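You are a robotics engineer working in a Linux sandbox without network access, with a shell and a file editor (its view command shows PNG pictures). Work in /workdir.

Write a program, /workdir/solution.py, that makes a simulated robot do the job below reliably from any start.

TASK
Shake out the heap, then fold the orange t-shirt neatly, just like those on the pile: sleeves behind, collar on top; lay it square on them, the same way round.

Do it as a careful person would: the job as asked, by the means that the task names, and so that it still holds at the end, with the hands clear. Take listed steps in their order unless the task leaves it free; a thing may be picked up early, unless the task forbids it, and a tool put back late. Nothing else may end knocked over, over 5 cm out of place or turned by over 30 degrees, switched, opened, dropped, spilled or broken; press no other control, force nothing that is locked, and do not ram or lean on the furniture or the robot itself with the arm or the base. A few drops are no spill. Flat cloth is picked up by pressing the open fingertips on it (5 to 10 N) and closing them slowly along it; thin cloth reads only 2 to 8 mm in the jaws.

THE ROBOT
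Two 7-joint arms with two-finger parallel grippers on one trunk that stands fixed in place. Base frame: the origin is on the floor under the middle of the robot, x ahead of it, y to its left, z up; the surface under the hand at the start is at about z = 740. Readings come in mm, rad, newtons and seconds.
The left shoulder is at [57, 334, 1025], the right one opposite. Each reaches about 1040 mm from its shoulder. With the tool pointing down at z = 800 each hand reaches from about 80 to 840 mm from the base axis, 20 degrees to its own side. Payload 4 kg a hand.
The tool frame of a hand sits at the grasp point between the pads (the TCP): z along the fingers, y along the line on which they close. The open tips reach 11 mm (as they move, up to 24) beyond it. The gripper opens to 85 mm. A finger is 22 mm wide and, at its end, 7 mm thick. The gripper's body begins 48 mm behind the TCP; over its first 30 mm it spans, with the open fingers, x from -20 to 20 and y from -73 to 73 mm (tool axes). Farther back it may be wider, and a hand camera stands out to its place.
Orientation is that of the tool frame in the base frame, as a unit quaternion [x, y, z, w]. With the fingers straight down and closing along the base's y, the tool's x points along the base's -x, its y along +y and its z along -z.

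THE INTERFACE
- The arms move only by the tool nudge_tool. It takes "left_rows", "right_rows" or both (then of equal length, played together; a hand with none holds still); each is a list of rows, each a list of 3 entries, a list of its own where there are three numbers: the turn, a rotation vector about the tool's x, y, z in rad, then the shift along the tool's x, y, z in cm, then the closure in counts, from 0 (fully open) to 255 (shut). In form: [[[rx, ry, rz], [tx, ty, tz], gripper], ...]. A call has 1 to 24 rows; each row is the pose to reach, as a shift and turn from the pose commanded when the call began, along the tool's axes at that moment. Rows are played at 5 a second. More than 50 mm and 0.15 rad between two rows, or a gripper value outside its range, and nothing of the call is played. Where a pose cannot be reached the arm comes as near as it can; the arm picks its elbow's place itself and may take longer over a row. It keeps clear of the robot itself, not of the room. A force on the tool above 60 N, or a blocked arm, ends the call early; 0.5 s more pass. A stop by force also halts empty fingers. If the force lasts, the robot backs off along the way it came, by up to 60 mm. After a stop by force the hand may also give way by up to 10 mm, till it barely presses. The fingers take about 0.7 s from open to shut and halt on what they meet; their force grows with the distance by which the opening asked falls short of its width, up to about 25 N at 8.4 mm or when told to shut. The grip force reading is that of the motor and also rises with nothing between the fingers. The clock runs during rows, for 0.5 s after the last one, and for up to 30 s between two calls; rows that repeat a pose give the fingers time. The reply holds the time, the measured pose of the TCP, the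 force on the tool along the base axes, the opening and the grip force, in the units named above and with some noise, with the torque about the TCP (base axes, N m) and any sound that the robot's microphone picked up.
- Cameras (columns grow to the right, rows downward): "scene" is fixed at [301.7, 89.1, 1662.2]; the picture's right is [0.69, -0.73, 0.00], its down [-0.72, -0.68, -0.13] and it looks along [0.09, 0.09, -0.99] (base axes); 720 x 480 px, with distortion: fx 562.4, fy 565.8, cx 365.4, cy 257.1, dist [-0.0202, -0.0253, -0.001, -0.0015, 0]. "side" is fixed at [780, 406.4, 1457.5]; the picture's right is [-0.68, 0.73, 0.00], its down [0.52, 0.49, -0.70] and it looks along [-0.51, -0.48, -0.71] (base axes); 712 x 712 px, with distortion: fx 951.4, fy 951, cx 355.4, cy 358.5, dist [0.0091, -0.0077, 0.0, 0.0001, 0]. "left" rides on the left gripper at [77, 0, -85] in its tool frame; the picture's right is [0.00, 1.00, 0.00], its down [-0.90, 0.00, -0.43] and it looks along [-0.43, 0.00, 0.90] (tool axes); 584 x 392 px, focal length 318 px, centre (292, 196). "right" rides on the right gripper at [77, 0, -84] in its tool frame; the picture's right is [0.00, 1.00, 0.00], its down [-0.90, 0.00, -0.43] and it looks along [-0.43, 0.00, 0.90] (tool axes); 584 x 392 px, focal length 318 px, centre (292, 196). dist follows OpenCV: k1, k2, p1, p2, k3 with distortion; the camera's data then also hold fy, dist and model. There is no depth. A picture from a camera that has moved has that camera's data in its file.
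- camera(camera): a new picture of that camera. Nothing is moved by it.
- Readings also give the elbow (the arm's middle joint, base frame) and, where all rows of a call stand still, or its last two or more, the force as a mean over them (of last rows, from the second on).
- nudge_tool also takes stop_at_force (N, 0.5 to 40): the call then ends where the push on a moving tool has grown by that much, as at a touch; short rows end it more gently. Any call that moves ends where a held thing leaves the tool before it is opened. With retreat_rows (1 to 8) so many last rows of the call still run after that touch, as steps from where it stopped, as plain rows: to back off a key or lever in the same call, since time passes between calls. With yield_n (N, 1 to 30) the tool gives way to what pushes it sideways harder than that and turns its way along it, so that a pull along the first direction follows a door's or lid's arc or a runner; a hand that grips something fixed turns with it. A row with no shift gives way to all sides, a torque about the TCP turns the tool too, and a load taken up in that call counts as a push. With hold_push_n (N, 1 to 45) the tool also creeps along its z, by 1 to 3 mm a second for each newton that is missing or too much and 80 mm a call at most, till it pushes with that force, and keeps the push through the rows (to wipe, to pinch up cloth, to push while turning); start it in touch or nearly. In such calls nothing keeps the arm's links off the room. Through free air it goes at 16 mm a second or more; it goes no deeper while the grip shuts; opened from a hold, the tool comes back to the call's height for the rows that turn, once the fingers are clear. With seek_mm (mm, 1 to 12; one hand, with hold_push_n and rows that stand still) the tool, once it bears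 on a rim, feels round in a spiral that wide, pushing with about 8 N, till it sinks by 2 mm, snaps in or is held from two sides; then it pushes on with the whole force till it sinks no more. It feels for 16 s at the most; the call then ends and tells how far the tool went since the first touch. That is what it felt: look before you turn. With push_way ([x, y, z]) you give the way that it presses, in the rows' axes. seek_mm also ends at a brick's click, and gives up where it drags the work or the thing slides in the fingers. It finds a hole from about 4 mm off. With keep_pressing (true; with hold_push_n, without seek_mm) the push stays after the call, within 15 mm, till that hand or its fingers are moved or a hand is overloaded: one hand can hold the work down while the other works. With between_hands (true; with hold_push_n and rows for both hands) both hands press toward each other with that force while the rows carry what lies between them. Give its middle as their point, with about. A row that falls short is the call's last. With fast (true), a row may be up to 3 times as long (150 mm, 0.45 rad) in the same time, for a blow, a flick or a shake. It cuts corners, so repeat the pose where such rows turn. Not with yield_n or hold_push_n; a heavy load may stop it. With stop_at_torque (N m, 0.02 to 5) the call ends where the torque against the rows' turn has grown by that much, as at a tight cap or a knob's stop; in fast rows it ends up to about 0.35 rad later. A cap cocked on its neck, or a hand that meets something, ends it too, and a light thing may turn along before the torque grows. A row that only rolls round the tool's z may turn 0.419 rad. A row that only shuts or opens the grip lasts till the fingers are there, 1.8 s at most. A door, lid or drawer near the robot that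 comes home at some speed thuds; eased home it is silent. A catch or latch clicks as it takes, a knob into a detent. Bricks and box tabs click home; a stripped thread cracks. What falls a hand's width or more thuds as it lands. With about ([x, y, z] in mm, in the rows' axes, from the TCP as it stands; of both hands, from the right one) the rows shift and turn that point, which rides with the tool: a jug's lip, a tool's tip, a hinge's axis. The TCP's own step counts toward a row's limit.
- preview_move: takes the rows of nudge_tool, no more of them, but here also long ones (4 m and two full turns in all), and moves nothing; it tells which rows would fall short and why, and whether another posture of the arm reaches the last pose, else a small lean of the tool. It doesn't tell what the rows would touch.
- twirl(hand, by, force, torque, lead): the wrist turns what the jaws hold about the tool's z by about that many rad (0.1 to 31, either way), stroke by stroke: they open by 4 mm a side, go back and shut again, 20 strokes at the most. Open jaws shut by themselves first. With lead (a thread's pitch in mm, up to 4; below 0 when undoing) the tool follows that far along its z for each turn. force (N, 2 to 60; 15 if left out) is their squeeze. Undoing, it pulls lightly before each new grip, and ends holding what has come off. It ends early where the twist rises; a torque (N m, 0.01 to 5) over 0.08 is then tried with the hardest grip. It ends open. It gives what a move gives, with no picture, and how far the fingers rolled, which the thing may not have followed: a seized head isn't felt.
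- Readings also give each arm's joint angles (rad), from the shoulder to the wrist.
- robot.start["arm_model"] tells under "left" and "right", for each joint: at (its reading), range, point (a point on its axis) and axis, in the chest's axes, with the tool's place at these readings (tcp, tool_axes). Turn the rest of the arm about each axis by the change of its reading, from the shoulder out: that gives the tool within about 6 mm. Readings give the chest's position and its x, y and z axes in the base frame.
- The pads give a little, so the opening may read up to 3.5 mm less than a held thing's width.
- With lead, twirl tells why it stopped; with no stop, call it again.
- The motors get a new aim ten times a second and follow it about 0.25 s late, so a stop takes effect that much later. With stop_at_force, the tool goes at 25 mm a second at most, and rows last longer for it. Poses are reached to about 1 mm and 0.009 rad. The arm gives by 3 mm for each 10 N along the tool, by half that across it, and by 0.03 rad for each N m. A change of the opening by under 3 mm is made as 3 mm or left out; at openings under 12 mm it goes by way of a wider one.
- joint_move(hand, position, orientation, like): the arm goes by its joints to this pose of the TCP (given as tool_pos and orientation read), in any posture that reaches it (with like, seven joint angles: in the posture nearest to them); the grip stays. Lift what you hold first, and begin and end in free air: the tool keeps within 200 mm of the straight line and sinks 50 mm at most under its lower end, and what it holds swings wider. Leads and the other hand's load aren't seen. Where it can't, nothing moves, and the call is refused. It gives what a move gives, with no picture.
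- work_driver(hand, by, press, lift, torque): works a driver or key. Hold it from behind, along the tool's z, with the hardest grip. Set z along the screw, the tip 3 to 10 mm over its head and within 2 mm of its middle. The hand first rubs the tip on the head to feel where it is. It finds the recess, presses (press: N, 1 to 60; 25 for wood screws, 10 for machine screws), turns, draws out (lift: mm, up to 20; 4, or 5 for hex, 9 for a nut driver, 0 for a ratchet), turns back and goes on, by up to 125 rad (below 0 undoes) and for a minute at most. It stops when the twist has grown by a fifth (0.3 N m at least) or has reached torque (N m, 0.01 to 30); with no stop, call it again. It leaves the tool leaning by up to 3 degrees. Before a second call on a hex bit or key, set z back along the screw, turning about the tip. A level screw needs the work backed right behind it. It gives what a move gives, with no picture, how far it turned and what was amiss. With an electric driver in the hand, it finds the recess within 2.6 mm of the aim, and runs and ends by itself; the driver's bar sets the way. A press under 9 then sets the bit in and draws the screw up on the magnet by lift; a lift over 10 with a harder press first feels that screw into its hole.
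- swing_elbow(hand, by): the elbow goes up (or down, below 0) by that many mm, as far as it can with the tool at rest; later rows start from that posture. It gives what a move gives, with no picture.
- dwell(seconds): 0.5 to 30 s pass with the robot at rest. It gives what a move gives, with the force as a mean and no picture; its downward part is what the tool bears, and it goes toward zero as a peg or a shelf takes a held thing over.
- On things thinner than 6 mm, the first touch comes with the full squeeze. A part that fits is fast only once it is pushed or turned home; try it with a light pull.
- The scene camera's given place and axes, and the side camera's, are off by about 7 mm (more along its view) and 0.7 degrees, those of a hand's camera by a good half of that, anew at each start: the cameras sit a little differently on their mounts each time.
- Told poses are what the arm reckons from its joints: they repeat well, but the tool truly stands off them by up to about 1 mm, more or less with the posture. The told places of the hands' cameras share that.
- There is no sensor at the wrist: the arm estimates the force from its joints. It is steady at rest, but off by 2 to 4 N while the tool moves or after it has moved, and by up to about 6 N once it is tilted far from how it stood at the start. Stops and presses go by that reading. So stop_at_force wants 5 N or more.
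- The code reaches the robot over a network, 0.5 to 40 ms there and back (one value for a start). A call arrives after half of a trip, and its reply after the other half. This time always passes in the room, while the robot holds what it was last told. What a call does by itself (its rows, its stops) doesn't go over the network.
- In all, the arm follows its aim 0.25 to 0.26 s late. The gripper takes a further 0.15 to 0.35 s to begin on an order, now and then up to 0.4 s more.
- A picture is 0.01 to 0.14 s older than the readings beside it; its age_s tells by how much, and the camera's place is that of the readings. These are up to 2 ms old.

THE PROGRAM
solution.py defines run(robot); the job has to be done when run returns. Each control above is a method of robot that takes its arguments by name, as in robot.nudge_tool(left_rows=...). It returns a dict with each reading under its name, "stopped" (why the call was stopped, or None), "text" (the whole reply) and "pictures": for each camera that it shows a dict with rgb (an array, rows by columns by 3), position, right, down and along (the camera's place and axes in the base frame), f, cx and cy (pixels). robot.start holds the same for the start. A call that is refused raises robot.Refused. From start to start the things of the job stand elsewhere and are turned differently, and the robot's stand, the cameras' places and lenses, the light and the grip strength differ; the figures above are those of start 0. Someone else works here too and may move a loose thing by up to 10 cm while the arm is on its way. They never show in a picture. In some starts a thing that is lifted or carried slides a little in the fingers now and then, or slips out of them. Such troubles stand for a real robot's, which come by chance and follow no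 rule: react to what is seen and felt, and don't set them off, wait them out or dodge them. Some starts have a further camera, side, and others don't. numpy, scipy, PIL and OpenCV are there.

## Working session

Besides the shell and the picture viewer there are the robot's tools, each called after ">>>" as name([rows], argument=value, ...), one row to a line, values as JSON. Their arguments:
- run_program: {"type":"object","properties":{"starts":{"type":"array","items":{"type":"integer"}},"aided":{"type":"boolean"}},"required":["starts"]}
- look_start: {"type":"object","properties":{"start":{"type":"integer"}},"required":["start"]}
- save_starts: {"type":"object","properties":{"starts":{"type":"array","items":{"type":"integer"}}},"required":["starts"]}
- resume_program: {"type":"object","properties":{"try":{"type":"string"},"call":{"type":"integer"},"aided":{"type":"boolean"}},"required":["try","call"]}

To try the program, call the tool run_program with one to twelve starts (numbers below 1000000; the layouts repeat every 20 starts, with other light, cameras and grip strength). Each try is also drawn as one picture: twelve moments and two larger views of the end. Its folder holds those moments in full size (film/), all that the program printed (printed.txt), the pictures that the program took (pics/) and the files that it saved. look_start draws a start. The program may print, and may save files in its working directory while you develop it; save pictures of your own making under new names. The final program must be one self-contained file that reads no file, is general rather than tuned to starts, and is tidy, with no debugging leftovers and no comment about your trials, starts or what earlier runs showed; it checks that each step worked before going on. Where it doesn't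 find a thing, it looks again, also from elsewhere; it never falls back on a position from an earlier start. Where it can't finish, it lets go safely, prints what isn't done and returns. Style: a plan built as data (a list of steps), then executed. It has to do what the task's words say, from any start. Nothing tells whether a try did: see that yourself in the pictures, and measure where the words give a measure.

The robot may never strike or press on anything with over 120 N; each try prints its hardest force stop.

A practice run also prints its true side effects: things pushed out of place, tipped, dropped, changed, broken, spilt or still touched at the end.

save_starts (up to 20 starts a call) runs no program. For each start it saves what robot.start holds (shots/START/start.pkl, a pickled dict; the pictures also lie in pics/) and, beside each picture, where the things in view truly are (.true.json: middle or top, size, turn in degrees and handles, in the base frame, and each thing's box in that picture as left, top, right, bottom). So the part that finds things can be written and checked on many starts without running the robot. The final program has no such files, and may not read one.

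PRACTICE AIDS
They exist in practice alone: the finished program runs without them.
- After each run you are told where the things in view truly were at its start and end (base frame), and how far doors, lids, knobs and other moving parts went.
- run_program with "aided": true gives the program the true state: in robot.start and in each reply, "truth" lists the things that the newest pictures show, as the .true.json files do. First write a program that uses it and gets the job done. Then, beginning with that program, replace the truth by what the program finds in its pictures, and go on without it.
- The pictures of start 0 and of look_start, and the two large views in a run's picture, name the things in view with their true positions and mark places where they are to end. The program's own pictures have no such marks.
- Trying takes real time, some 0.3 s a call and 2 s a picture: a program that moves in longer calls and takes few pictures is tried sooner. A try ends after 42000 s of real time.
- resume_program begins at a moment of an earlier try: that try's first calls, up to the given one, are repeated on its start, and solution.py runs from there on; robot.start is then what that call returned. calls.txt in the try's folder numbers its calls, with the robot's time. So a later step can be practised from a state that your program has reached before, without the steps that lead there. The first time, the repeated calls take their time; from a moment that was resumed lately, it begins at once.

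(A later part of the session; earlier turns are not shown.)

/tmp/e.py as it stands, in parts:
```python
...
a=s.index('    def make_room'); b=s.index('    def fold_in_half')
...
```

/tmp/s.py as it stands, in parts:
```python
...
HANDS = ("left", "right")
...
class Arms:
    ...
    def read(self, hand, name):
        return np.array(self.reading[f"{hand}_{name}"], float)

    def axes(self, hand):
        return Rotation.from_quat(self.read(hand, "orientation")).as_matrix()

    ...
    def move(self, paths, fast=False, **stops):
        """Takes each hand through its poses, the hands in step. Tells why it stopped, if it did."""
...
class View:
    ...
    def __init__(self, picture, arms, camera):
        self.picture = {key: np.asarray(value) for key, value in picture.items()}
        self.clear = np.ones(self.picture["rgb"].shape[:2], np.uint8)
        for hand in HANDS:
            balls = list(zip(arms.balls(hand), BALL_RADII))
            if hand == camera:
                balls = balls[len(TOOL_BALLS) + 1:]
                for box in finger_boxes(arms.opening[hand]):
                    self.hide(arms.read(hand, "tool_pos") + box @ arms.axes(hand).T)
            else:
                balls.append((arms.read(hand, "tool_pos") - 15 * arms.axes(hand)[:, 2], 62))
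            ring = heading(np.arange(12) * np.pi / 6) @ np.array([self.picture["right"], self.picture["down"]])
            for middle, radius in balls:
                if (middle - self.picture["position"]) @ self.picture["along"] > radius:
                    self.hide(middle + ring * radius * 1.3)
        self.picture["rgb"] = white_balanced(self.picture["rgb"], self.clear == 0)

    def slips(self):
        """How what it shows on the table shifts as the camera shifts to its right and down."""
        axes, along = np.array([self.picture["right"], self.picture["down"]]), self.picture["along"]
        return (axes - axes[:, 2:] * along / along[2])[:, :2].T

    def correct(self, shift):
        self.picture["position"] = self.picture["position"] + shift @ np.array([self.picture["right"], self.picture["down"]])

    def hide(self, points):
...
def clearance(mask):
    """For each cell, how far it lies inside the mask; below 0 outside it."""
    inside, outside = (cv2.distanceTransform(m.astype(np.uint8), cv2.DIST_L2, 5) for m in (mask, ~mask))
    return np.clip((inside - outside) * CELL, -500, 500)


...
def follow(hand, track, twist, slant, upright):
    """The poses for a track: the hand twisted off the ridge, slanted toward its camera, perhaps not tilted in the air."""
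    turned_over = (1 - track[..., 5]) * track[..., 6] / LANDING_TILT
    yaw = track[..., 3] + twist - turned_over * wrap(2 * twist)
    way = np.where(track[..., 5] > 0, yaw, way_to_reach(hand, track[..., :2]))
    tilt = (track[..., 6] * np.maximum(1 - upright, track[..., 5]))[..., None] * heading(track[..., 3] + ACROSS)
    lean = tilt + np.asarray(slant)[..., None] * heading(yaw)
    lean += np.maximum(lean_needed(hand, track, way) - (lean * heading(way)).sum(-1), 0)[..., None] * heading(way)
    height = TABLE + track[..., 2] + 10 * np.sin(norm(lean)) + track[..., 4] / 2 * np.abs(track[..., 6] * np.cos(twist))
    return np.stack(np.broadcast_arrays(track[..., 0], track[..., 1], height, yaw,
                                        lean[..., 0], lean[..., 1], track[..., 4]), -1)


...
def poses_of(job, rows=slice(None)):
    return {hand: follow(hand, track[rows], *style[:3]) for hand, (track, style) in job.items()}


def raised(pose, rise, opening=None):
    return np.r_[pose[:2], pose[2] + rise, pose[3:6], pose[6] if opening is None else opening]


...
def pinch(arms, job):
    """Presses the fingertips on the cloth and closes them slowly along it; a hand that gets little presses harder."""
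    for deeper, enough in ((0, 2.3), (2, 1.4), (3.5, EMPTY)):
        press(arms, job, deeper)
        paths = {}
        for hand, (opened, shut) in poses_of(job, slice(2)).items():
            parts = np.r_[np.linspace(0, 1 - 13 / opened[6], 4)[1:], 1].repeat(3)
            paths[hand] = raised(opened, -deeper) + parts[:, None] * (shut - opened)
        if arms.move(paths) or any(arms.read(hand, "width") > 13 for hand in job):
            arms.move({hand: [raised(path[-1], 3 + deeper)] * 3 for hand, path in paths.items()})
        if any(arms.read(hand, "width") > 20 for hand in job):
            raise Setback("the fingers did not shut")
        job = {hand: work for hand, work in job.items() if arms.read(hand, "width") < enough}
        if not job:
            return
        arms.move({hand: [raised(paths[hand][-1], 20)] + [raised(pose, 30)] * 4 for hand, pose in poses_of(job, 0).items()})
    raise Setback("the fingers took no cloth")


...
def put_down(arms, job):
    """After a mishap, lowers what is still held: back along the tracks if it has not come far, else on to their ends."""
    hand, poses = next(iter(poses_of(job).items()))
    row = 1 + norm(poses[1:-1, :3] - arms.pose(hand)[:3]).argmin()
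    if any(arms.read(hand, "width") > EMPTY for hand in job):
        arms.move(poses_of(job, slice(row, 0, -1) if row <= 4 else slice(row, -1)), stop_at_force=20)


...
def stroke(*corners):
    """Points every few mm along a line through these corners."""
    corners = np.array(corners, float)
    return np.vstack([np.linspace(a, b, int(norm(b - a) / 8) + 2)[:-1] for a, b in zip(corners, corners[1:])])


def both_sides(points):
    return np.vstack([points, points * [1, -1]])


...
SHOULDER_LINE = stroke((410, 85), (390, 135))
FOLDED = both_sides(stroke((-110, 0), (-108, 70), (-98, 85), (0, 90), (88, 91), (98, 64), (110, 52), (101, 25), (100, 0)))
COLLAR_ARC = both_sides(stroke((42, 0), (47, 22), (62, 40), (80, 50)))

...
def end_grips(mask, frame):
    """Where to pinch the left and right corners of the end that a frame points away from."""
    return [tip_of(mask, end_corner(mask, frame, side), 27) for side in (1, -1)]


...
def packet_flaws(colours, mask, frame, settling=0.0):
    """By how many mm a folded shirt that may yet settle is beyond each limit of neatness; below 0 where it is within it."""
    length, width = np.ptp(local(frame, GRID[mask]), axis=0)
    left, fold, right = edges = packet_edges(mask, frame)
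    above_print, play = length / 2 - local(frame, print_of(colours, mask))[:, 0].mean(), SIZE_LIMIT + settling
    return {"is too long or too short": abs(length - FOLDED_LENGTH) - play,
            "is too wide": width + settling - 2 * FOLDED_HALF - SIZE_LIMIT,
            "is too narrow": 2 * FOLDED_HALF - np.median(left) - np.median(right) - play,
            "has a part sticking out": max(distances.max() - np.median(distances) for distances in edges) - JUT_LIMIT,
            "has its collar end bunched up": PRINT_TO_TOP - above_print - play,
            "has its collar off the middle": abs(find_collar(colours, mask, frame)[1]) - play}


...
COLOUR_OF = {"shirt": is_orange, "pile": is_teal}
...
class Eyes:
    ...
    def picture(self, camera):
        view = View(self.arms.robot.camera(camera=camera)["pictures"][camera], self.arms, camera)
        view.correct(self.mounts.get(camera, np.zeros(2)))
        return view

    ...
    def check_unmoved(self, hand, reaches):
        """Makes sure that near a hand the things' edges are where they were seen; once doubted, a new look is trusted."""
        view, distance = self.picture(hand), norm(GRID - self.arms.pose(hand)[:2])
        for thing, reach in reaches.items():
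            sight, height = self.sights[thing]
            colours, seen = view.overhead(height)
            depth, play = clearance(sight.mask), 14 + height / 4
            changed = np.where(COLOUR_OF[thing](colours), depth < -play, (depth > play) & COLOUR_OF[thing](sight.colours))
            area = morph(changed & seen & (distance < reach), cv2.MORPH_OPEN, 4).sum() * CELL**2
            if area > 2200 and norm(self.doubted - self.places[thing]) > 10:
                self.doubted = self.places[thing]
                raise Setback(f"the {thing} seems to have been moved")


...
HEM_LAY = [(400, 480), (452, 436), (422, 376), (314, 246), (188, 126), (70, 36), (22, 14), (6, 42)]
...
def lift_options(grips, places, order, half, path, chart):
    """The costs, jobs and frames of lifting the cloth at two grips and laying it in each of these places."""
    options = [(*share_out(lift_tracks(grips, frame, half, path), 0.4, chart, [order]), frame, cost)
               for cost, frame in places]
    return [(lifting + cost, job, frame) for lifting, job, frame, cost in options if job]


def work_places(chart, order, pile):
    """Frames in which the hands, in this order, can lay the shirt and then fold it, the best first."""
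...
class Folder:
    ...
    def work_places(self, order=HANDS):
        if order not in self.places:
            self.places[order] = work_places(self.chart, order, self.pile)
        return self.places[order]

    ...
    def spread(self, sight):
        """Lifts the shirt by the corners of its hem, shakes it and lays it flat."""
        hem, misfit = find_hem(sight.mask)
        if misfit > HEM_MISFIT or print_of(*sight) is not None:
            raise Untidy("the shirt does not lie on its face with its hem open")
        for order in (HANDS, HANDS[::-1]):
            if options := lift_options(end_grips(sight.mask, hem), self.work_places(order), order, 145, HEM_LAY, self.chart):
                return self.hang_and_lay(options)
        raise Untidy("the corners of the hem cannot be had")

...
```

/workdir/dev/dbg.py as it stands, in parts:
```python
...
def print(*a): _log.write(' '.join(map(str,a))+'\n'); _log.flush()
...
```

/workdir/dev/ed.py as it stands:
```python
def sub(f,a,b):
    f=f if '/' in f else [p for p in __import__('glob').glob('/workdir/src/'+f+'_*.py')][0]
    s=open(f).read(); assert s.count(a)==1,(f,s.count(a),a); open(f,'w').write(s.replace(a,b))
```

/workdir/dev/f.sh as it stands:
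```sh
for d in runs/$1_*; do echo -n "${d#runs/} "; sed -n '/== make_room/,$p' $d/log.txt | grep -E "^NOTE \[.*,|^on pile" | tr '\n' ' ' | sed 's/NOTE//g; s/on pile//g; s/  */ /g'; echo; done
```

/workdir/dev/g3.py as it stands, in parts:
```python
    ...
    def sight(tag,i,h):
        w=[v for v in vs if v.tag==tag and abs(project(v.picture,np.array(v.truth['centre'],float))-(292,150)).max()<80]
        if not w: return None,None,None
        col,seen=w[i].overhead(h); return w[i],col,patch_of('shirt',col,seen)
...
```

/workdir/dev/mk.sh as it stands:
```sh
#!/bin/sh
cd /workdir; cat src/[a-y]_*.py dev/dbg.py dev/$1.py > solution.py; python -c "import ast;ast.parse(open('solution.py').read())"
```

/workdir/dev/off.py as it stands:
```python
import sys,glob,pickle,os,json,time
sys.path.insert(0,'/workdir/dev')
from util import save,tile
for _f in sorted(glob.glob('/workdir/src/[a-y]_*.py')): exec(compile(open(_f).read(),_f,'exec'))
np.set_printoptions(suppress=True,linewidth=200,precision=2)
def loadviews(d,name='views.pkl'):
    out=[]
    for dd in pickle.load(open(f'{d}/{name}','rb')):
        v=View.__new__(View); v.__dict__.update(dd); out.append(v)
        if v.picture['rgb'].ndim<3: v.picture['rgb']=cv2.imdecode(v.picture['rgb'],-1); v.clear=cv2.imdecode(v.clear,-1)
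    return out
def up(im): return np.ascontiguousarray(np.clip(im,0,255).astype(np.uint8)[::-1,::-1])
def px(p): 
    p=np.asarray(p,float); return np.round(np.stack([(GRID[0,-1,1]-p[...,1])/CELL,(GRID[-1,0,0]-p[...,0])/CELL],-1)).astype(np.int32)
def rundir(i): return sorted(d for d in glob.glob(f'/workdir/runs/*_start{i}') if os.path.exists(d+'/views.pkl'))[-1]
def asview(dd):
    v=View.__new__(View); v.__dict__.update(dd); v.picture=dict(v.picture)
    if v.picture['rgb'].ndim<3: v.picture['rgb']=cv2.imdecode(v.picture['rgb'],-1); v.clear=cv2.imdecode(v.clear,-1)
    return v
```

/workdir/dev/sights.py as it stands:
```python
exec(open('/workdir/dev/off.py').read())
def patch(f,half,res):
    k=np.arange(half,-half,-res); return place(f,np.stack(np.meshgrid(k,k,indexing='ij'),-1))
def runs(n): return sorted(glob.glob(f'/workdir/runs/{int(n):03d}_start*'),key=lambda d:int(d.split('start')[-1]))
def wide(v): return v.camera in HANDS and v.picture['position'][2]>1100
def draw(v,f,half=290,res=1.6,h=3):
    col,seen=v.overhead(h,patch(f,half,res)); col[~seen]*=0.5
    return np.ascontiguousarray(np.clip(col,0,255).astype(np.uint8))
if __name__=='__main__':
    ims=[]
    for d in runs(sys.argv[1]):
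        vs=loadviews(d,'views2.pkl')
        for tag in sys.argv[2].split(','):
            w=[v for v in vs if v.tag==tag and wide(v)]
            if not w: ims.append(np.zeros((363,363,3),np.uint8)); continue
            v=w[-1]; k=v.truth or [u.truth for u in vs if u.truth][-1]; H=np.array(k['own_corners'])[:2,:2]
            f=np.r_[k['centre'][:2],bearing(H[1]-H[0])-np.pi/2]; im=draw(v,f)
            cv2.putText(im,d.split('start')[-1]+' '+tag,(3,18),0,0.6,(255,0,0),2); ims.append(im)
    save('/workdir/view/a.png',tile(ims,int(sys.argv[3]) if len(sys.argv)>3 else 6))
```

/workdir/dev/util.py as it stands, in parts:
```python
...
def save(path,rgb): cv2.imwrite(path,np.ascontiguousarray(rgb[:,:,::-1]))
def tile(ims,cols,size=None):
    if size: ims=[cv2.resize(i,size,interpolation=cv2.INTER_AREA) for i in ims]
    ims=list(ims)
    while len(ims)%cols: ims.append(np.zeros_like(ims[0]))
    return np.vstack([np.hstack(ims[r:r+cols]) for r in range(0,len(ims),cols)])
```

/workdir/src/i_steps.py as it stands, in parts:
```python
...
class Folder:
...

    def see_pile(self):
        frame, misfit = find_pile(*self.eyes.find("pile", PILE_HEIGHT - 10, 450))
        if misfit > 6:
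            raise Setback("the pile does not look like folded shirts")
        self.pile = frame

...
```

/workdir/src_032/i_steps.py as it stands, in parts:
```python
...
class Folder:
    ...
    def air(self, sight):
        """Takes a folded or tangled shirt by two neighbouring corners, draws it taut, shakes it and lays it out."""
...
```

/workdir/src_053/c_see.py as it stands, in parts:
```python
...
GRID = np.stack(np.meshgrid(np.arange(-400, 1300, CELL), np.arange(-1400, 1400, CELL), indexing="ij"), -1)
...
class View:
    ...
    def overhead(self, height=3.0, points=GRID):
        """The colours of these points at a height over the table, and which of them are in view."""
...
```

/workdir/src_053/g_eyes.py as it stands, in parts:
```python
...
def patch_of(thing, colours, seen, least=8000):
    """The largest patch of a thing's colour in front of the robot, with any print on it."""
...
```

```bash
cd /workdir && python - <<'E'
exec(open('dev/ed.py').read())
sub('c','''        self.picture["position"] = self.picture["position"] + shift @ np.array([self.picture["right"], self.picture["down"]])
''','''        self.picture["position"] = self.picture["position"] + shift @ self.axes
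''')
sub('c','''        self.clear = np.ones(''','''        self.axes = np.array([picture["right"], picture["down"]])
        self.clear = np.ones(''')
sub('c',''' @ np.array([self.picture["right"], self.picture["down"]])
            for middle''',''' @ self.axes
            for middle''')
sub('c','''        axes, along = np.array([self.picture["right"], self.picture["down"]]), self.picture["along"]
        return (axes - axes[:, 2:] * along / along[2])[:, :2].T''','''        along = self.picture["along"]
        return (self.axes - self.axes[:, 2:] * along / along[2])[:, :2].T''')
sub('d','"""The poses for a track: the hand twisted off the ridge, slanted toward its camera, perhaps not tilted in the air."""','"""The poses for a track: the hand twisted off the ridge, slanted toward its camera, perhaps upright aloft."""')
sub('e','''        arms.move({hand: [raised(paths[hand][-1], 20)] + [raised(pose, 30)] * 4 for hand, pose in poses_of(job, 0).items()})
''','''        arms.move({hand: [raised(paths[hand][-1], 20)] + [raised(pose, 30)] * 4
                   for hand, pose in poses_of(job, 0).items()})
''')
sub('e','"""After a mishap, lowers what is still held: back along the tracks if it has not come far, else on to their ends."""','"""After a mishap, lowers what is still held: back along the tracks if it has not come far, else onward."""')
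sub('f','''FOLDED = both_sides(stroke((-110, 0), (-108, 70), (-98, 85), (0, 90), (88, 91), (98, 64), (110, 52), (101, 25), (100, 0)))''','''FOLDED = both_sides(stroke((-110, 0), (-108, 70), (-98, 85), (0, 90), (88, 91),
                           (98, 64), (110, 52), (101, 25), (100, 0)))''')
sub('f','"""By how many mm a folded shirt that may yet settle is beyond each limit of neatness; below 0 where it is within it."""','"""By how many mm a folded shirt, which may yet settle, is beyond each limit; below 0 where it is within it."""')
sub('g','''"""Makes sure that near a hand the things' edges are where they were seen; once doubted, a new look is trusted."""''','''"""Makes sure that the things near a hand are where they were seen; once doubted, a new look is trusted."""''')
sub('g','''            depth, play = clearance(sight.mask), 14 + height / 4
            changed = np.where(COLOUR_OF[thing](colours), depth < -play, (depth > play) & COLOUR_OF[thing](sight.colours))
''','''            depth, play, matches = clearance(sight.mask), 14 + height / 4, COLOUR_OF[thing]
            changed = np.where(matches(colours), depth < -play, (depth > play) & matches(sight.colours))
''')
sub('i','''        for order in (HANDS, HANDS[::-1]):
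            if options := lift_options(end_grips(sight.mask, hem), self.work_places(order), order, 145, HEM_LAY, self.chart):
''','''        grips = end_grips(sight.mask, hem)
        for order in (HANDS, HANDS[::-1]):
            if options := lift_options(grips, self.work_places(order), order, 145, HEM_LAY, self.chart):
''')
E
cat > dev/unused.py <<'E'
import ast,re,builtins
s=open('/tmp/s.py').read(); t=ast.parse(s)
names=set()
for n in ast.walk(t):
    if isinstance(n,(ast.FunctionDef,ast.ClassDef)): names.add(n.name)
    if isinstance(n,ast.Name) and isinstance(n.ctx,ast.Store): names.add(n.id)
    if isinstance(n,ast.arg): names.add(n.arg)
    if isinstance(n,ast.alias): names.add((n.asname or n.name))
    if isinstance(n,ast.ExceptHandler) and n.name: names.add(n.name)
    if isinstance(n,ast.Attribute) and isinstance(n.ctx,ast.Store): names.add(n.attr)
print('once:',[n for n in names if len(re.findall(r'\b'+n+r'\b',s))<2])
print('undefined:',{n.id for n in ast.walk(t) if isinstance(n,ast.Name) and n.id not in names and not hasattr(builtins,n.id)})
for f in ast.walk(t):
    if isinstance(f,ast.FunctionDef):
        st={n.id for n in ast.walk(f) if isinstance(n,ast.Name) and isinstance(n.ctx,ast.Store)}|{a.arg for a in f.args.args}
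        ld={n.id for n in ast.walk(f) if isinstance(n,ast.Name) and isinstance(n.ctx,ast.Load)}
        if st-ld-{'_','self'}: print(f.name,st-ld-{'_','self'})
E
cat src/[a-y]_*.py > /tmp/s.py; python dev/unused.py; awk 'length>120{print FILENAME": "FNR": "length}' src/*.py; printf 'ROUNDS=3\n' > dev/three.py; sh dev/mk.sh three
```

```text
once: ['run']
undefined: set()
packet_flaws {'fold'}
make_room {'sight'}
line_up {'sight'}
pat {'sight'}
stand_back {'sight'}
```

>>> run_program(starts=[200,201,202,203,205,207,208,212,215,217,218,219])

```text
start 200: the program ran to its end; ended at 365 s after 142 calls; force stops 0; side effects: none; picture: runs/054_start200/film.png
truly, at the start (base frame, mm): small orange t-shirt middle [448.0, 87.0, 772.0], its own corners (two of the hem, then the upper outer ends) [[527.0, 84.0, 741.0], [454.0, 83.0, 741.0], [408.0, 190.0, 741.0], [496.0, 5.0, 741.0]], the middle of its top edge [366.0, 118.0, 745.0], 20% lying open; squeezer cone middle [451.0, 319.0, 773.0], turned -87.0 degrees; pip ring middle [538.0, 324.0, 759.0], turned -87.0 degrees; squeezer beaker middle [490.0, 425.0, 787.0], turned -87.0 degrees; squeezer cover middle [641.0, 326.0, 785.0], turned -87.0 degrees; squeezer board middle [553.0, 381.0, 746.0], turned -87.0 degrees; folded teal t-shirt middle [460.0, -328.0, 783.0], turned -82.0 degrees; folded blue t-shirt middle [472.0, -320.0, 762.0], turned -85.0 degrees; squeezer strainer middle [615.0, 437.0, 765.0], turned -87.0 degrees; linen board middle [465.0, -322.0, 746.0], turned -84.0 degrees
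truly, at the end (base frame, mm): small orange t-shirt middle [453.0, -334.0, 806.0], its own corners (two of the hem, then the upper outer ends) [[529.0, -284.0, 803.0], [532.0, -353.0, 803.0], [484.0, -400.0, 803.0], [450.0, -282.0, 811.0]], the middle of its top edge [563.0, -313.0, 795.0], 28% lying open; squeezer beaker middle [490.0, 425.0, 787.0], turned -87.0 degrees; folded teal t-shirt middle [460.0, -328.0, 783.0], turned -82.0 degrees; squeezer cone middle [451.0, 319.0, 773.0], turned -87.0 degrees; folded blue t-shirt middle [472.0, -320.0, 762.0], turned -85.0 degrees; linen board middle [465.0, -322.0, 746.0], turned -84.0 degrees; pip ring middle [538.0, 324.0, 759.0], turned -87.0 degrees; squeezer board middle [553.0, 381.0, 746.0], turned -87.0 degrees; squeezer strainer middle [615.0, 437.0, 765.0], turned -87.0 degrees; squeezer cover middle [641.0, 326.0, 785.0], turned -87.0 degrees

start 201: the program ran to its end; ended at 606 s after 250 calls; force stops 0; side effects: none; picture: runs/054_start201/film.png
truly, at the start (base frame, mm): small orange t-shirt middle [632.0, 192.0, 772.0], its own corners (two of the hem, then the upper outer ends) [[711.0, 202.0, 741.0], [639.0, 189.0, 741.0], [575.0, 287.0, 741.0], [692.0, 119.0, 741.0]], the middle of its top edge [546.0, 209.0, 745.0], 20% lying open; squeezer cone middle [658.0, 415.0, 773.0], turned -84.0 degrees; squeezer beaker middle [691.0, 523.0, 787.0], turned -84.0 degrees; pip ring middle [744.0, 424.0, 759.0], turned -84.0 degrees; squeezer board middle [756.0, 482.0, 746.0], turned -84.0 degrees
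truly, at the end (base frame, mm): small orange t-shirt middle [681.0, 169.0, 750.0], its own corners (two of the hem, then the upper outer ends) [[833.0, 96.0, 757.0], [799.0, -29.0, 744.0], [502.0, 60.0, 745.0], [763.0, 273.0, 741.0]], the middle of its top edge [538.0, 301.0, 746.0], 61% lying open; squeezer cone middle [658.0, 415.0, 773.0], turned -84.0 degrees

start 202: the program ran to its end; ended at 421 s after 157 calls; force stops 0; side effects: none; picture: runs/054_start202/film.png
truly, at the start (base frame, mm): small orange t-shirt middle [651.0, 143.0, 772.0], its own corners (two of the hem, then the upper outer ends) [[729.0, 158.0, 741.0], [658.0, 140.0, 741.0], [589.0, 233.0, 741.0], [716.0, 74.0, 741.0]], the middle of its top edge [565.0, 154.0, 745.0], 21% lying open; squeezer cone middle [623.0, 419.0, 773.0], turned -83.0 degrees; folded teal t-shirt middle [692.0, -221.0, 783.0], turned -113.0 degrees; squeezer beaker middle [655.0, 528.0, 787.0], turned -83.0 degrees; folded blue t-shirt middle [700.0, -217.0, 762.0], turned -116.0 degrees; pip ring middle [710.0, 430.0, 759.0], turned -83.0 degrees; linen board middle [699.0, -219.0, 746.0], turned -114.0 degrees; squeezer board middle [721.0, 487.0, 746.0], turned -83.0 degrees
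truly, at the end (base frame, mm): small orange t-shirt middle [682.0, -218.0, 805.0], its own corners (two of the hem, then the upper outer ends) [[777.0, -199.0, 803.0], [736.0, -271.0, 802.0], [689.0, -267.0, 813.0], [728.0, -165.0, 803.0]], the middle of its top edge [788.0, -254.0, 795.0], 30% lying open; squeezer cone middle [623.0, 419.0, 773.0], turned -83.0 degrees; squeezer beaker middle [655.0, 528.0, 787.0], turned -83.0 degrees

start 203: the program ran to its end; ended at 390 s after 147 calls; force stops 0; side effects: none; picture: runs/054_start203/film.png
truly, at the start (base frame, mm): small orange t-shirt middle [605.0, 123.0, 772.0], its own corners (two of the hem, then the upper outer ends) [[676.0, 157.0, 741.0], [612.0, 122.0, 741.0], [522.0, 195.0, 741.0], [685.0, 73.0, 741.0]], the middle of its top edge [519.0, 112.0, 745.0], 20% lying open; squeezer cone middle [568.0, 357.0, 773.0], turned -91.0 degrees; pip ring middle [655.0, 355.0, 759.0], turned -91.0 degrees; squeezer beaker middle [615.0, 460.0, 787.0], turned -91.0 degrees; folded teal t-shirt middle [549.0, -294.0, 783.0], turned -68.0 degrees; folded blue t-shirt middle [557.0, -287.0, 762.0], turned -71.0 degrees; linen board middle [552.0, -288.0, 746.0], turned -70.0 degrees; squeezer board middle [674.0, 411.0, 746.0], turned -91.0 degrees; squeezer cover middle [758.0, 349.0, 785.0], turned -91.0 degrees; squeezer strainer middle [741.0, 462.0, 765.0], turned -91.0 degrees
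truly, at the end (base frame, mm): small orange t-shirt middle [539.0, -297.0, 806.0], its own corners (two of the hem, then the upper outer ends) [[605.0, -228.0, 804.0], [611.0, -275.0, 806.0], [565.0, -329.0, 805.0], [513.0, -225.0, 808.0]], the middle of its top edge [648.0, -270.0, 795.0], 28% lying open; folded teal t-shirt middle [549.0, -294.0, 783.0], turned -68.0 degrees; squeezer cone middle [568.0, 357.0, 773.0], turned -91.0 degrees; squeezer beaker middle [615.0, 460.0, 787.0], turned -91.0 degrees; folded blue t-shirt middle [557.0, -287.0, 762.0], turned -71.0 degrees; linen board middle [552.0, -288.0, 746.0], turned -70.0 degrees; pip ring middle [655.0, 355.0, 759.0], turned -91.0 degrees

start 205: the program ran to its end; ended at 375 s after 155 calls; force stops 0; side effects: none; picture: runs/054_start205/film.png
truly, at the start (base frame, mm): small orange t-shirt middle [390.0, -582.0, 772.0], its own corners (two of the hem, then the upper outer ends) [[459.0, -622.0, 741.0], [394.0, -589.0, 741.0], [403.0, -473.0, 741.0], [394.0, -677.0, 741.0]], the middle of its top edge [333.0, -517.0, 745.0], 20% lying open; squeezer cone middle [642.0, -393.0, 773.0], turned -140.0 degrees; pip ring middle [697.0, -460.0, 759.0], turned -140.0 degrees; squeezer cover middle [760.0, -542.0, 785.0], turned -140.0 degrees
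truly, at the end (base frame, mm): small orange t-shirt middle [108.0, -814.0, 805.0], its own corners (two of the hem, then the upper outer ends) [[190.0, -815.0, 803.0], [114.0, -886.0, 807.0], [121.0, -877.0, 804.0], [139.0, -784.0, 807.0]], the middle of its top edge [211.0, -875.0, 795.0], 29% lying open; squeezer cone middle [642.0, -393.0, 773.0], turned -140.0 degrees

start 207: the program ran to its end; ended at 366 s after 151 calls; force stops 0; side effects: none; picture: runs/054_start207/film.png
truly, at the start (base frame, mm): small orange t-shirt middle [392.0, -386.0, 772.0], its own corners (two of the hem, then the upper outer ends) [[465.0, -417.0, 741.0], [397.0, -393.0, 741.0], [391.0, -276.0, 741.0], [407.0, -480.0, 741.0]], the middle of its top edge [327.0, -329.0, 745.0], 21% lying open; squeezer cone middle [428.0, -94.0, 773.0], turned -91.0 degrees; squeezer beaker middle [475.0, 9.0, 787.0], turned -91.0 degrees; pip ring middle [515.0, -96.0, 759.0], turned -91.0 degrees; squeezer board middle [534.0, -41.0, 746.0], turned -91.0 degrees; squeezer cover middle [618.0, -103.0, 785.0], turned -91.0 degrees; squeezer strainer middle [600.0, 11.0, 765.0], turned -91.0 degrees; folded teal t-shirt middle [361.0, -743.0, 783.0], turned -90.0 degrees; folded blue t-shirt middle [371.0, -740.0, 762.0], turned -93.0 degrees; linen board middle [366.0, -739.0, 746.0], turned -91.0 degrees
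truly, at the end (base frame, mm): small orange t-shirt middle [344.0, -744.0, 805.0], its own corners (two of the hem, then the upper outer ends) [[429.0, -701.0, 803.0], [425.0, -762.0, 802.0], [355.0, -756.0, 805.0], [324.0, -660.0, 805.0]], the middle of its top edge [458.0, -732.0, 795.0], 28% lying open; folded teal t-shirt middle [361.0, -743.0, 783.0], turned -90.0 degrees

start 208: the program ran to its end; ended at 375 s after 145 calls; force stops 0; side effects: none; picture: runs/054_start208/film.png
truly, at the start (base frame, mm): small orange t-shirt middle [539.0, 15.0, 772.0], its own corners (two of the hem, then the upper outer ends) [[617.0, 3.0, 741.0], [545.0, 11.0, 741.0], [511.0, 122.0, 741.0], [577.0, -71.0, 741.0]], the middle of its top edge [461.0, 55.0, 745.0], 21% lying open; squeezer cone middle [581.0, 266.0, 773.0], turned -91.0 degrees; squeezer beaker middle [628.0, 369.0, 787.0], turned -91.0 degrees; folded teal t-shirt middle [566.0, -448.0, 783.0], turned -118.0 degrees; pip ring middle [668.0, 264.0, 759.0], turned -91.0 degrees; folded blue t-shirt middle [575.0, -444.0, 762.0], turned -120.0 degrees; linen board middle [573.0, -446.0, 746.0], turned -119.0 degrees; squeezer board middle [687.0, 319.0, 746.0], turned -91.0 degrees; squeezer cover middle [771.0, 257.0, 785.0], turned -91.0 degrees; squeezer strainer middle [753.0, 371.0, 765.0], turned -91.0 degrees
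truly, at the end (base frame, mm): small orange t-shirt middle [550.0, -446.0, 805.0], its own corners (two of the hem, then the upper outer ends) [[632.0, -454.0, 802.0], [590.0, -520.0, 805.0], [530.0, -524.0, 804.0], [588.0, -416.0, 809.0]], the middle of its top edge [657.0, -500.0, 795.0], 28% lying open; folded teal t-shirt middle [566.0, -448.0, 783.0], turned -118.0 degrees; folded blue t-shirt middle [575.0, -444.0, 762.0], turned -120.0 degrees; linen board middle [573.0, -446.0, 746.0], turned -119.0 degrees; squeezer beaker middle [628.0, 369.0, 787.0], turned -91.0 degrees; squeezer cone middle [581.0, 266.0, 773.0], turned -91.0 degrees

start 212: the program ran to its end; ended at 643 s after 247 calls; force stops 1, the hardest at 66 N; side effects: none; picture: runs/054_start212/film.png
truly, at the start (base frame, mm): small orange t-shirt middle [395.0, 395.0, 772.0], its own corners (two of the hem, then the upper outer ends) [[474.0, 387.0, 741.0], [401.0, 390.0, 741.0], [361.0, 500.0, 741.0], [437.0, 310.0, 741.0]], the middle of its top edge [315.0, 430.0, 745.0], 21% lying open; squeezer cover middle [623.0, 624.0, 785.0], turned -90.0 degrees; pip ring middle [520.0, 628.0, 759.0], turned -90.0 degrees; squeezer cone middle [433.0, 629.0, 773.0], turned -90.0 degrees; squeezer beaker middle [479.0, 732.0, 787.0], turned -90.0 degrees; squeezer board middle [539.0, 684.0, 746.0], turned -90.0 degrees; squeezer strainer middle [604.0, 737.0, 765.0], turned -90.0 degrees; folded teal t-shirt middle [421.0, -41.0, 783.0], turned -80.0 degrees; folded blue t-shirt middle [432.0, -29.0, 762.0], turned -83.0 degrees; linen board middle [425.0, -36.0, 746.0], turned -81.0 degrees
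truly, at the end (base frame, mm): small orange t-shirt middle [543.0, 292.0, 745.0], its own corners (two of the hem, then the upper outer ends) [[379.0, 509.0, 742.0], [290.0, 219.0, 749.0], [572.0, 82.0, 747.0], [674.0, 445.0, 745.0]], the middle of its top edge [732.0, 229.0, 742.0], 94% lying open; squeezer cone middle [433.0, 629.0, 773.0], turned -90.0 degrees; pip ring middle [520.0, 628.0, 759.0], turned -90.0 degrees; squeezer cover middle [623.0, 624.0, 785.0], turned -90.0 degrees; squeezer beaker middle [479.0, 732.0, 787.0], turned -90.0 degrees

start 215: the program ran to its end; ended at 307 s after 138 calls; force stops 0; side effects: none; picture: runs/054_start215/film.png
truly, at the start (base frame, mm): small orange t-shirt middle [530.0, -412.0, 772.0], its own corners (two of the hem, then the upper outer ends) [[572.0, -479.0, 741.0], [530.0, -420.0, 741.0], [592.0, -321.0, 741.0], [489.0, -497.0, 741.0]], the middle of its top edge [509.0, -327.0, 745.0], 21% lying open; folded teal t-shirt middle [210.0, -686.0, 783.0], turned -146.0 degrees; folded blue t-shirt middle [215.0, -695.0, 762.0], turned -149.0 degrees; linen board middle [217.0, -688.0, 746.0], turned -147.0 degrees
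truly, at the end (base frame, mm): small orange t-shirt middle [205.0, -679.0, 805.0], its own corners (two of the hem, then the upper outer ends) [[279.0, -722.0, 802.0], [196.0, -756.0, 805.0], [202.0, -715.0, 801.0], [236.0, -666.0, 807.0]], the middle of its top edge [271.0, -779.0, 795.0], 28% lying open; folded teal t-shirt middle [210.0, -686.0, 783.0], turned -146.0 degrees; folded blue t-shirt middle [215.0, -695.0, 762.0], turned -149.0 degrees

start 217: the program ran to its end; ended at 368 s after 148 calls; force stops 0; side effects: none; picture: runs/054_start217/film.png
truly, at the start (base frame, mm): small orange t-shirt middle [576.0, -528.0, 772.0], its own corners (two of the hem, then the upper outer ends) [[617.0, -596.0, 741.0], [576.0, -536.0, 741.0], [639.0, -438.0, 741.0], [534.0, -613.0, 741.0]], the middle of its top edge [556.0, -443.0, 745.0], 20% lying open; folded teal t-shirt middle [303.0, -740.0, 783.0], turned -139.0 degrees; folded blue t-shirt middle [310.0, -747.0, 762.0], turned -141.0 degrees; linen board middle [310.0, -741.0, 746.0], turned -140.0 degrees
truly, at the end (base frame, mm): small orange t-shirt middle [288.0, -735.0, 805.0], its own corners (two of the hem, then the upper outer ends) [[365.0, -769.0, 803.0], [305.0, -804.0, 807.0], [278.0, -773.0, 807.0], [327.0, -710.0, 805.0]], the middle of its top edge [369.0, -822.0, 795.0], 28% lying open; folded teal t-shirt middle [303.0, -740.0, 783.0], turned -139.0 degrees

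start 218: the program ran to its end; ended at 976 s after 377 calls; force stops 0; side effects: none; picture: runs/054_start218/film.png
truly, at the start (base frame, mm): small orange t-shirt middle [451.0, 421.0, 772.0], its own corners (two of the hem, then the upper outer ends) [[487.0, 492.0, 741.0], [457.0, 425.0, 741.0], [341.0, 429.0, 741.0], [545.0, 430.0, 741.0]], the middle of its top edge [389.0, 361.0, 745.0], 21% lying open; squeezer cone middle [319.0, 687.0, 773.0], turned -50.0 degrees; pip ring middle [386.0, 743.0, 759.0], turned -50.0 degrees; squeezer beaker middle [287.0, 796.0, 787.0], turned -50.0 degrees; squeezer cover middle [467.0, 807.0, 785.0], turned -50.0 degrees; squeezer board middle [364.0, 798.0, 746.0], turned -50.0 degrees
truly, at the end (base frame, mm): small orange t-shirt middle [771.0, 142.0, 806.0], its own corners (two of the hem, then the upper outer ends) [[810.0, 202.0, 809.0], [853.0, 162.0, 803.0], [819.0, 128.0, 804.0], [754.0, 190.0, 803.0]], the middle of its top edge [861.0, 213.0, 795.0], 28% lying open; squeezer cone middle [319.0, 687.0, 773.0], turned -50.0 degrees

start 219: the program ran to its end; ended at 475 s after 154 calls; force stops 0; side effects: none; picture: runs/054_start219/film.png
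truly, at the start (base frame, mm): small orange t-shirt middle [614.0, 86.0, 772.0], its own corners (two of the hem, then the upper outer ends) [[693.0, 82.0, 741.0], [620.0, 82.0, 741.0], [575.0, 190.0, 741.0], [660.0, 4.0, 741.0]], the middle of its top edge [533.0, 118.0, 745.0], 21% lying open; folded teal t-shirt middle [557.0, -363.0, 783.0], turned -83.0 degrees; folded blue t-shirt middle [569.0, -352.0, 762.0], turned -86.0 degrees; linen board middle [562.0, -358.0, 746.0], turned -85.0 degrees; squeezer cone middle [675.0, 340.0, 773.0], turned -94.0 degrees; squeezer beaker middle [727.0, 440.0, 787.0], turned -94.0 degrees; pip ring middle [761.0, 333.0, 759.0], turned -94.0 degrees
truly, at the end (base frame, mm): small orange t-shirt middle [544.0, -367.0, 806.0], its own corners (two of the hem, then the upper outer ends) [[624.0, -331.0, 804.0], [621.0, -391.0, 806.0], [553.0, -389.0, 806.0], [561.0, -295.0, 803.0]], the middle of its top edge [657.0, -342.0, 795.0], 27% lying open; folded teal t-shirt middle [557.0, -363.0, 783.0], turned -83.0 degrees; folded blue t-shirt middle [569.0, -352.0, 762.0], turned -86.0 degrees; linen board middle [562.0, -358.0, 746.0], turned -85.0 degrees; squeezer cone middle [675.0, 340.0, 773.0], turned -94.0 degrees
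```

```bash
cd /workdir; sh dev/f.sh 054; grep -H "While\|Not done" runs/054_*/log.txt | cut -c10-200; N=250 python dev/pk.py 54 all fold_in_half:-1,stand_back:-1 6
```

```text
054_start200  [-24,-15,-20] [-29,-21,-24,-11,-36,-27] [ 11. 291.] 2.6 [-24,-14,-29,-13,-32,-23,-16] [ 1. -6.] 1.1 
054_start201  [-20,-12,-23] [-29,-9,-27,-4,-30,-25] [ -1. 291.] -0.2 [-24,4,-37,-3,-23,-7,-3] [-4. 4.] 10.1 
054_start202  [-24,-13,-13] [-30,-12,-28,-10,-34,-23] [ -6. 289.] 1.1 [-25,-4,-37,-11,-28,-23,-11] [0. 0.] 2.1 
054_start203  [-21,-14,-15] [-23,-22,-22,-11,-30,-27] [ 4. 286.] 2.2 [-16,-22,-22,-11,-22,-13,-18] [-0. -0.] -0.1 
054_start205  [-24,-16,-22] [-19,-12,-24,-10,-42,-29] [ -3. 287.] -1.0 [-23,-17,-24,-8,-25,-17,-14] [-0. 9.] 1.4 
054_start207  [-21,-14,-22] [-27,-25,-20,-11,-35,-29] [ -2. 287.] -0.6 [-25,-20,-25,-12,-31,-25,-14] [-3. -1.] 5.1 
054_start208  [-19,-14,-22] [-33,-26,-19,-13,-34,-31] [ 1. 288.] -1.5 [-23,-22,-25,-11,-29,-23,-18] [-1. -4.] 1.2 
054_start212  [-24,-14,-14] [-32,3,-41,-7,-49,-23] [ 1. 288.] 0.9 
054_start215  [-22,-13,-22] [-32,-20,-28,-13,-27,-27] [ 2. 289.] -3.0 [-21,-15,-27,-11,-28,-21,-17] [7. 1.] -1.0 
054_start217  [-21,-15,-19] [-32,-18,-25,-10,-36,-31] [ -3. 290.] -2.1 [-24,-20,-25,-11,-26,-21,-13] [-1. -6.] 1.6 
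054_start218  [-20,-14,-15] [-26,-11,-31,-10,-31,-27] [ 1. 285.] 0.0 [-21,2,-39,-7,-24,-21,-10] [ 3. -1.] 0.9 [-19,-15,-23] [-25,-20,-24,-12,-25,-27] [ 2. 283.] 3.7 [-20,-17,-25,-10,-20,-17,-15] [ 5. -5.] 0.0 
054_start219  [-17,-14,-11] [-30,-23,-20,-11,-42,-23] [ 4. 292.] -0.4 [-23,-19,-27,-12,-33,-21,-15] [-2. -3.] 2.2 
start201/log.txt:While about to fold the first sleeve behind: the shirt does not lie flat on its face
start201/log.txt:While about to fold the second sleeve behind: the shirt seems to have been moved
start201/log.txt:While about to see that it lies neat and square, and stand back: the shirt is too wide
start201/log.txt:While about to shake out the heap: the shirt seems to have been moved
start201/log.txt:While about to lay the shirt flat on its face: the shirt does not lie on its face with its hem open
start201/log.txt:Not done: lay the shirt flat on its face; lay it again if a part is tucked under; fold the first sleeve behind; straighten that side; fold the second sleeve behind; straighte
start212/log.txt:While about to lay it on the pile: the shirt is too wide
start212/log.txt:While about to shake out the heap: the cloth did not come along: stopped in row 7 (right hand): the force on the tool passed its limit at 66 N (the readings are from after th
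start212/log.txt:While about to fold the first sleeve behind: the shirt does not lie flat on its face
start212/log.txt:Not done: fold the first sleeve behind; straighten that side; fold the second sleeve behind; straighten that side too; bring the shirt within reach of both hands; fold it in 
start218/log.txt:While about to see that it lies neat and square, and stand back: the shirt is too wide
start218/log.txt:While about to shake out the heap: the shirt did not come open
```

View /workdir/view/a.png

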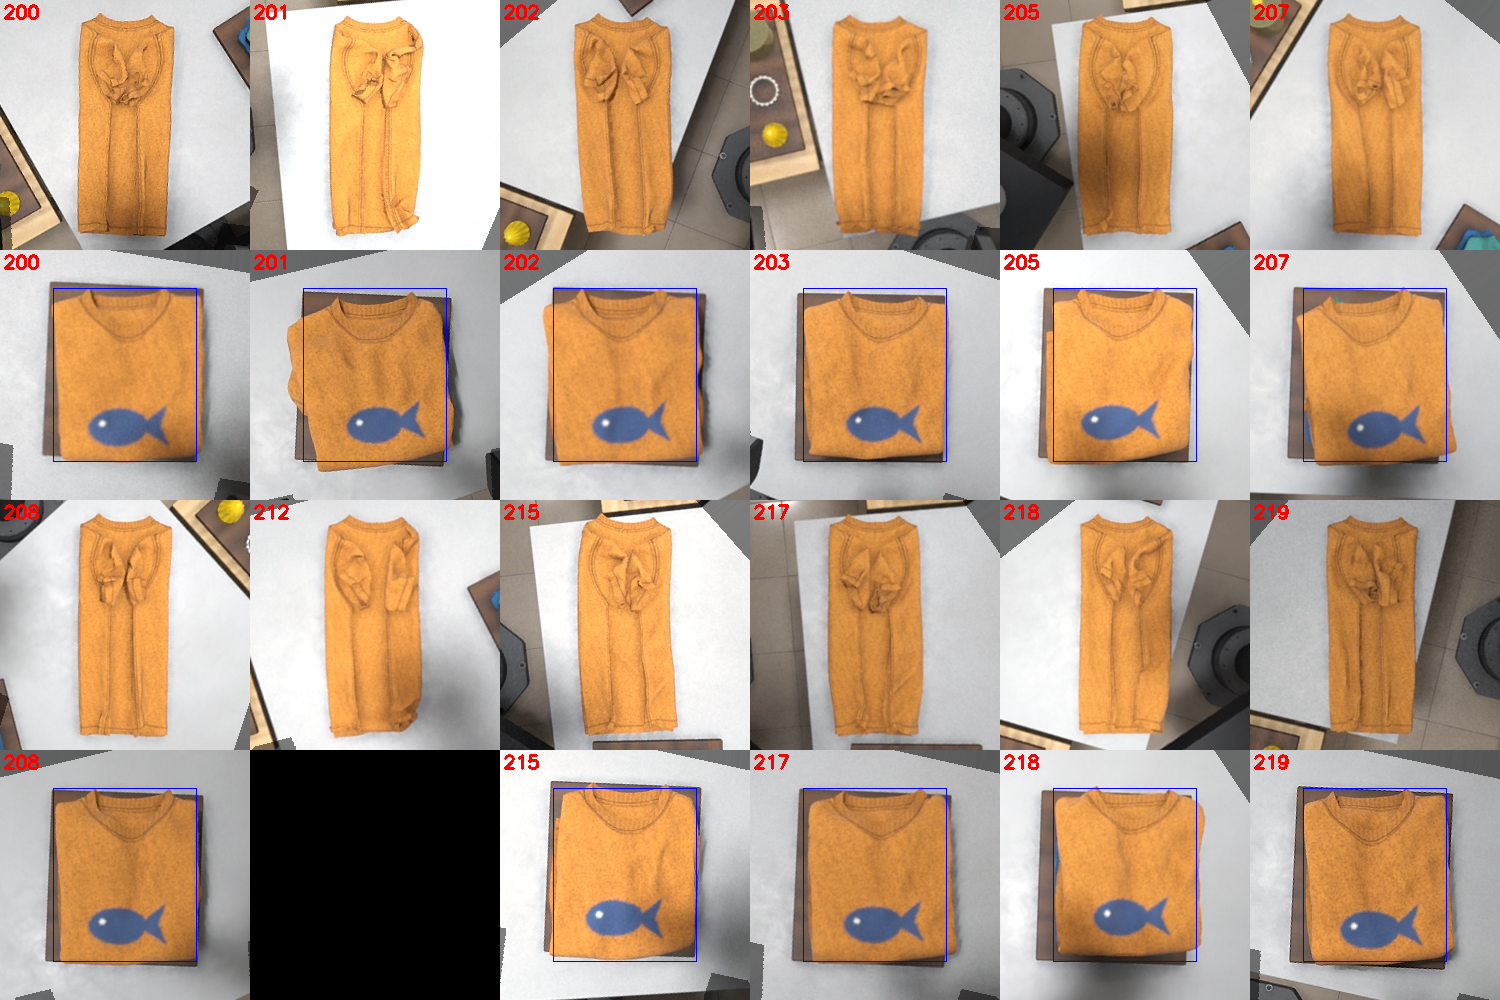

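```bash
cd /workdir && sed -n '/== spread$/,/== fold_in_half/p' runs/054_start212/log.txt | grep -v "approach\|let_go" | sed -E 's/F\[[^]]*\] //g' | cut -c1-200 | head -60; cat dev/w10.py
```

```text
== spread
NOTE hem 2.4
cost 5.3 lift the shirt [334.   360.    -0.28]
JOB l [478. 484.] [0.   0.   0.   0.45] lean 0.00>0.00 r [395. 208.] [0.   0.   0.   0.45] lean 0.00>0.00
[ 14] press t 158.3 l p[479 483 742] w38.5 r p[395 208 742] w38.5
[145] pinch t 166.4 l p[479 484 742] w3.8 r p[397 208 743] w5.6
[ 77] carry t 171.1 l p[ 761  391 1222] w3.8 r p[ 679  110 1223] w4.9
[ 83] shake t 175.7 l p[ 759  388 1226] w3.8 r p[ 678  110 1226] w4.9
[106] carry t 180.6 l p[396 493 754] w3.8 r p[316 215 755] w4.9
== spread_again
flat [324.74 363.03  -0.34] 4.6144853 [1, -1] L [161. 161. 160. 160. 160. 198. 199. 173.] R [145. 163. 164. 163. 164. 195. 176. 159.]
== fold_side
flat [323.98 360.77  -0.33] 4.787542 [1, -1] L [163. 162. 160. 160. 159. 196. 196. 176.] R [142. 161. 162. 162. 163. 196. 177. 157.]
JOB l [298. 216.] [ 0.   -0.3   0.    0.45] lean 0.31>0.46 r [572.  96.] [ 0.   -0.3   0.    0.45] lean 0.07>0.34
[ 18] press t 215.2 l p[299 216 745] w38.1 r p[572  97 743] w38.5
[ 92] pinch t 218.6 l p[305 235 746] w3.5 r p[578 114 744] w2.8
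[ 71] carry t 220.9 l p[330 312 753] w3.1 r p[615 221 755] w2.8
== fold_corner
flat [324.97 365.1   -0.35] 2.4884064 [1] L [160. 159. 159. 157. 159. 196. 199. 170.] R [73. 86. 91. 91. 88. 84. 83. 83.]
== fold_side
flat [325.04 365.23  -0.35] 2.4862807 [1] L [160. 157. 157. 157. 160. 197. 198. 170.] R [73. 86. 91. 91. 88. 85. 82. 84.]
cost 0.1 fold a sleeve in
JOB l [691. 436.] [-3.14  0.    0.    0.45] lean 0.07>0.35
[ 18] press t 251.8 l p[692 436 743] w38.8 r p[ 376 -429 1077] w85.0
[ 62] pinch t 254.7 l p[686 420 744] w2.8 r p[ 376 -429 1077] w85.0
[ 35] carry t 256.8 l p[633 280 754] w2.8 r p[ 376 -429 1077] w85.0
== fold_corner
flat [323.99 364.57  -0.35] 3.007306 [] L [150. 143. 120. 105. 103.  99. 100.  98.] R [71. 86. 90. 90. 87. 83. 82. 84.]
cost 0.8 fold a corner in
JOB l [413. 491.] [-3.14 -0.3   0.    0.45] lean 0.31>0.46
[ 15] press t 268.9 l p[413 492 745] w38.5 r p[ 376 -429 1077] w85.0
[ 44] pinch t 271.8 l p[404 476 745] w3.5 r p[ 376 -429 1077] w85.0
[ 30] carry t 274.2 l p[355 386 752] w3.1 r p[ 376 -429 1077] w85.0
== make_room
flat [318.4  360.48  -0.33] 2.3979805 [] L [ 87.  92.  95.  98. 100.  99.  99.  98.] R [69. 84. 90. 90. 87. 84. 84. 85.]
NOTE [-24,-14,-14]
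== fold_in_half
== spread
NOTE hem 1.5
cost 5.3 lift the shirt [334.   360.    -0.28]
JOB l [493. 486.] [0.   0.   0.   0.45] lean 0.00>0.00 r [401. 214.] [0.   0.   0.   0.45] lean 0.00>0.00
[ 23] press t 607.1 l p[494 486 742] w38.5 r p[402 214 742] w38.5
[253] pinch t 615.2 l p[493 486 742] w4.5 r p[402 214 743] w3.5
[135] carry t 619.7 l p[ 759  391 1223] w3.5 r p[ 678  110 1223] w3.5
[128] shake t 624.1 l p[ 758  389 1225] w3.5 r p[ 678  111 1227] w3.5
[145] carry t 629.0 l p[395 493 754] w3.5 r p[318 214 753] w3.5
== spread_again
flat [330.4 358.6  -0.3] 2.7752688 [1, -1] L [159. 159. 159. 159. 161. 197. 200. 178.] R [158. 158. 158. 160. 163. 194. 208. 197.]
== fold_side
flat [330.67 358.86  -0.31] 2.330375 [1, -1] L [157. 159. 160. 160. 160. 196. 201. 177.] R [159. 159. 159. 160. 162. 194. 207. 194.]
While about to fold the first sleeve behind: the shirt does not lie flat on its face
Not done: fold the first sleeve behind; straighten that side; fold the second sleeve behind; straighten that side too; bring the shirt within reach of both hands; fold it in half, collar on top; turn 
exec(open('/workdir/dev/sights.py').read().split("if __name__")[0])
import re
cols=[]; N=int(os.environ.get('N',300))
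for r in sys.argv[1].split(','):
    n,s=r.split('/'); d=f'/workdir/runs/{int(n):03d}_start{s}'
    vs=pickle.load(open(d+'/views2.pkl','rb')); ims=[]
    t=open(d+'/log.txt').read().split('== line_up')[0]
    print(s,*[re.sub(' +',' ',re.search(r'JOB(.*)',p)[1])+' w'+','.join(re.findall(r' w([0-9.]+)',re.search(r'pinch.*',p)[0])) for p in t.split('== ') if p.startswith(('fold_side','fold_in')) and 'pinch' in p],sep='\n   ')
    for tag,i in (('fold_side',0),('fold_side',1),('make_room',0),('fold_in_half',0)):
        w=[v for v in vs if v['tag']==tag and v['look']=='see_flat']
        v=asview(w[i]); half=215 if tag=='fold_side' else 125; f=np.r_[place(v.frame,(470-half,0)),v.frame[2]]
        im=np.ascontiguousarray(draw(v,f,half,2*half/N,5)[:N,:N]); k=N/2/half
        if tag=='fold_in_half':
            for a in (380,431):
                for y in (-66,66): q=N/2-local(f,place(v.frame,[(a-3.5,y-11),(a+3.5,y+11)]))[:,::-1]*k; cv2.rectangle(im,*map(tuple,q.astype(int).tolist()),(0,0,255),1)
        cv2.putText(im,s,(3,18),0,0.6,(255,0,0),2); ims.append(im)
    cols.append(np.vstack(ims))
save('/workdir/view/a.png',np.hstack(cols))
```

```bash
cd /workdir && cat > dev/w12.py <<'E'
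exec(open('/workdir/dev/sights.py').read().split("if __name__")[0])
# all looks of a run, in base axes
N=int(os.environ.get('N',220)); ims=[]
for r in sys.argv[1].split(','):
    n,s=r.split('/'); d=f'/workdir/runs/{int(n):03d}_start{s}'
    vs=[v for v in pickle.load(open(d+'/views2.pkl','rb')) if v['look'] and v['look']!='see_pile']
    tags=sys.argv[2].split(',')
    for i,v in enumerate(vs):
        if tags!=['all'] and v['tag'] not in tags: continue
        v=asview(v); m=patch_of('shirt',*v.overhead(3))
        f=np.r_[GRID[m].mean(0),0] if m is not None else v.frame
        im=np.ascontiguousarray(draw(v,f,310,620/N,4)[:N,:N]); cv2.putText(im,f'{s} {i} {v.tag}',(3,14),0,0.5,(255,0,0),2); ims.append(im)
save('/workdir/view/a.png',tile(ims,int(sys.argv[3]) if len(sys.argv)>3 else 8))
E
python dev/w12.py 54/212,54/201,54/218 shake_out,spread,spread_again 8
```

```text
(no output)
```

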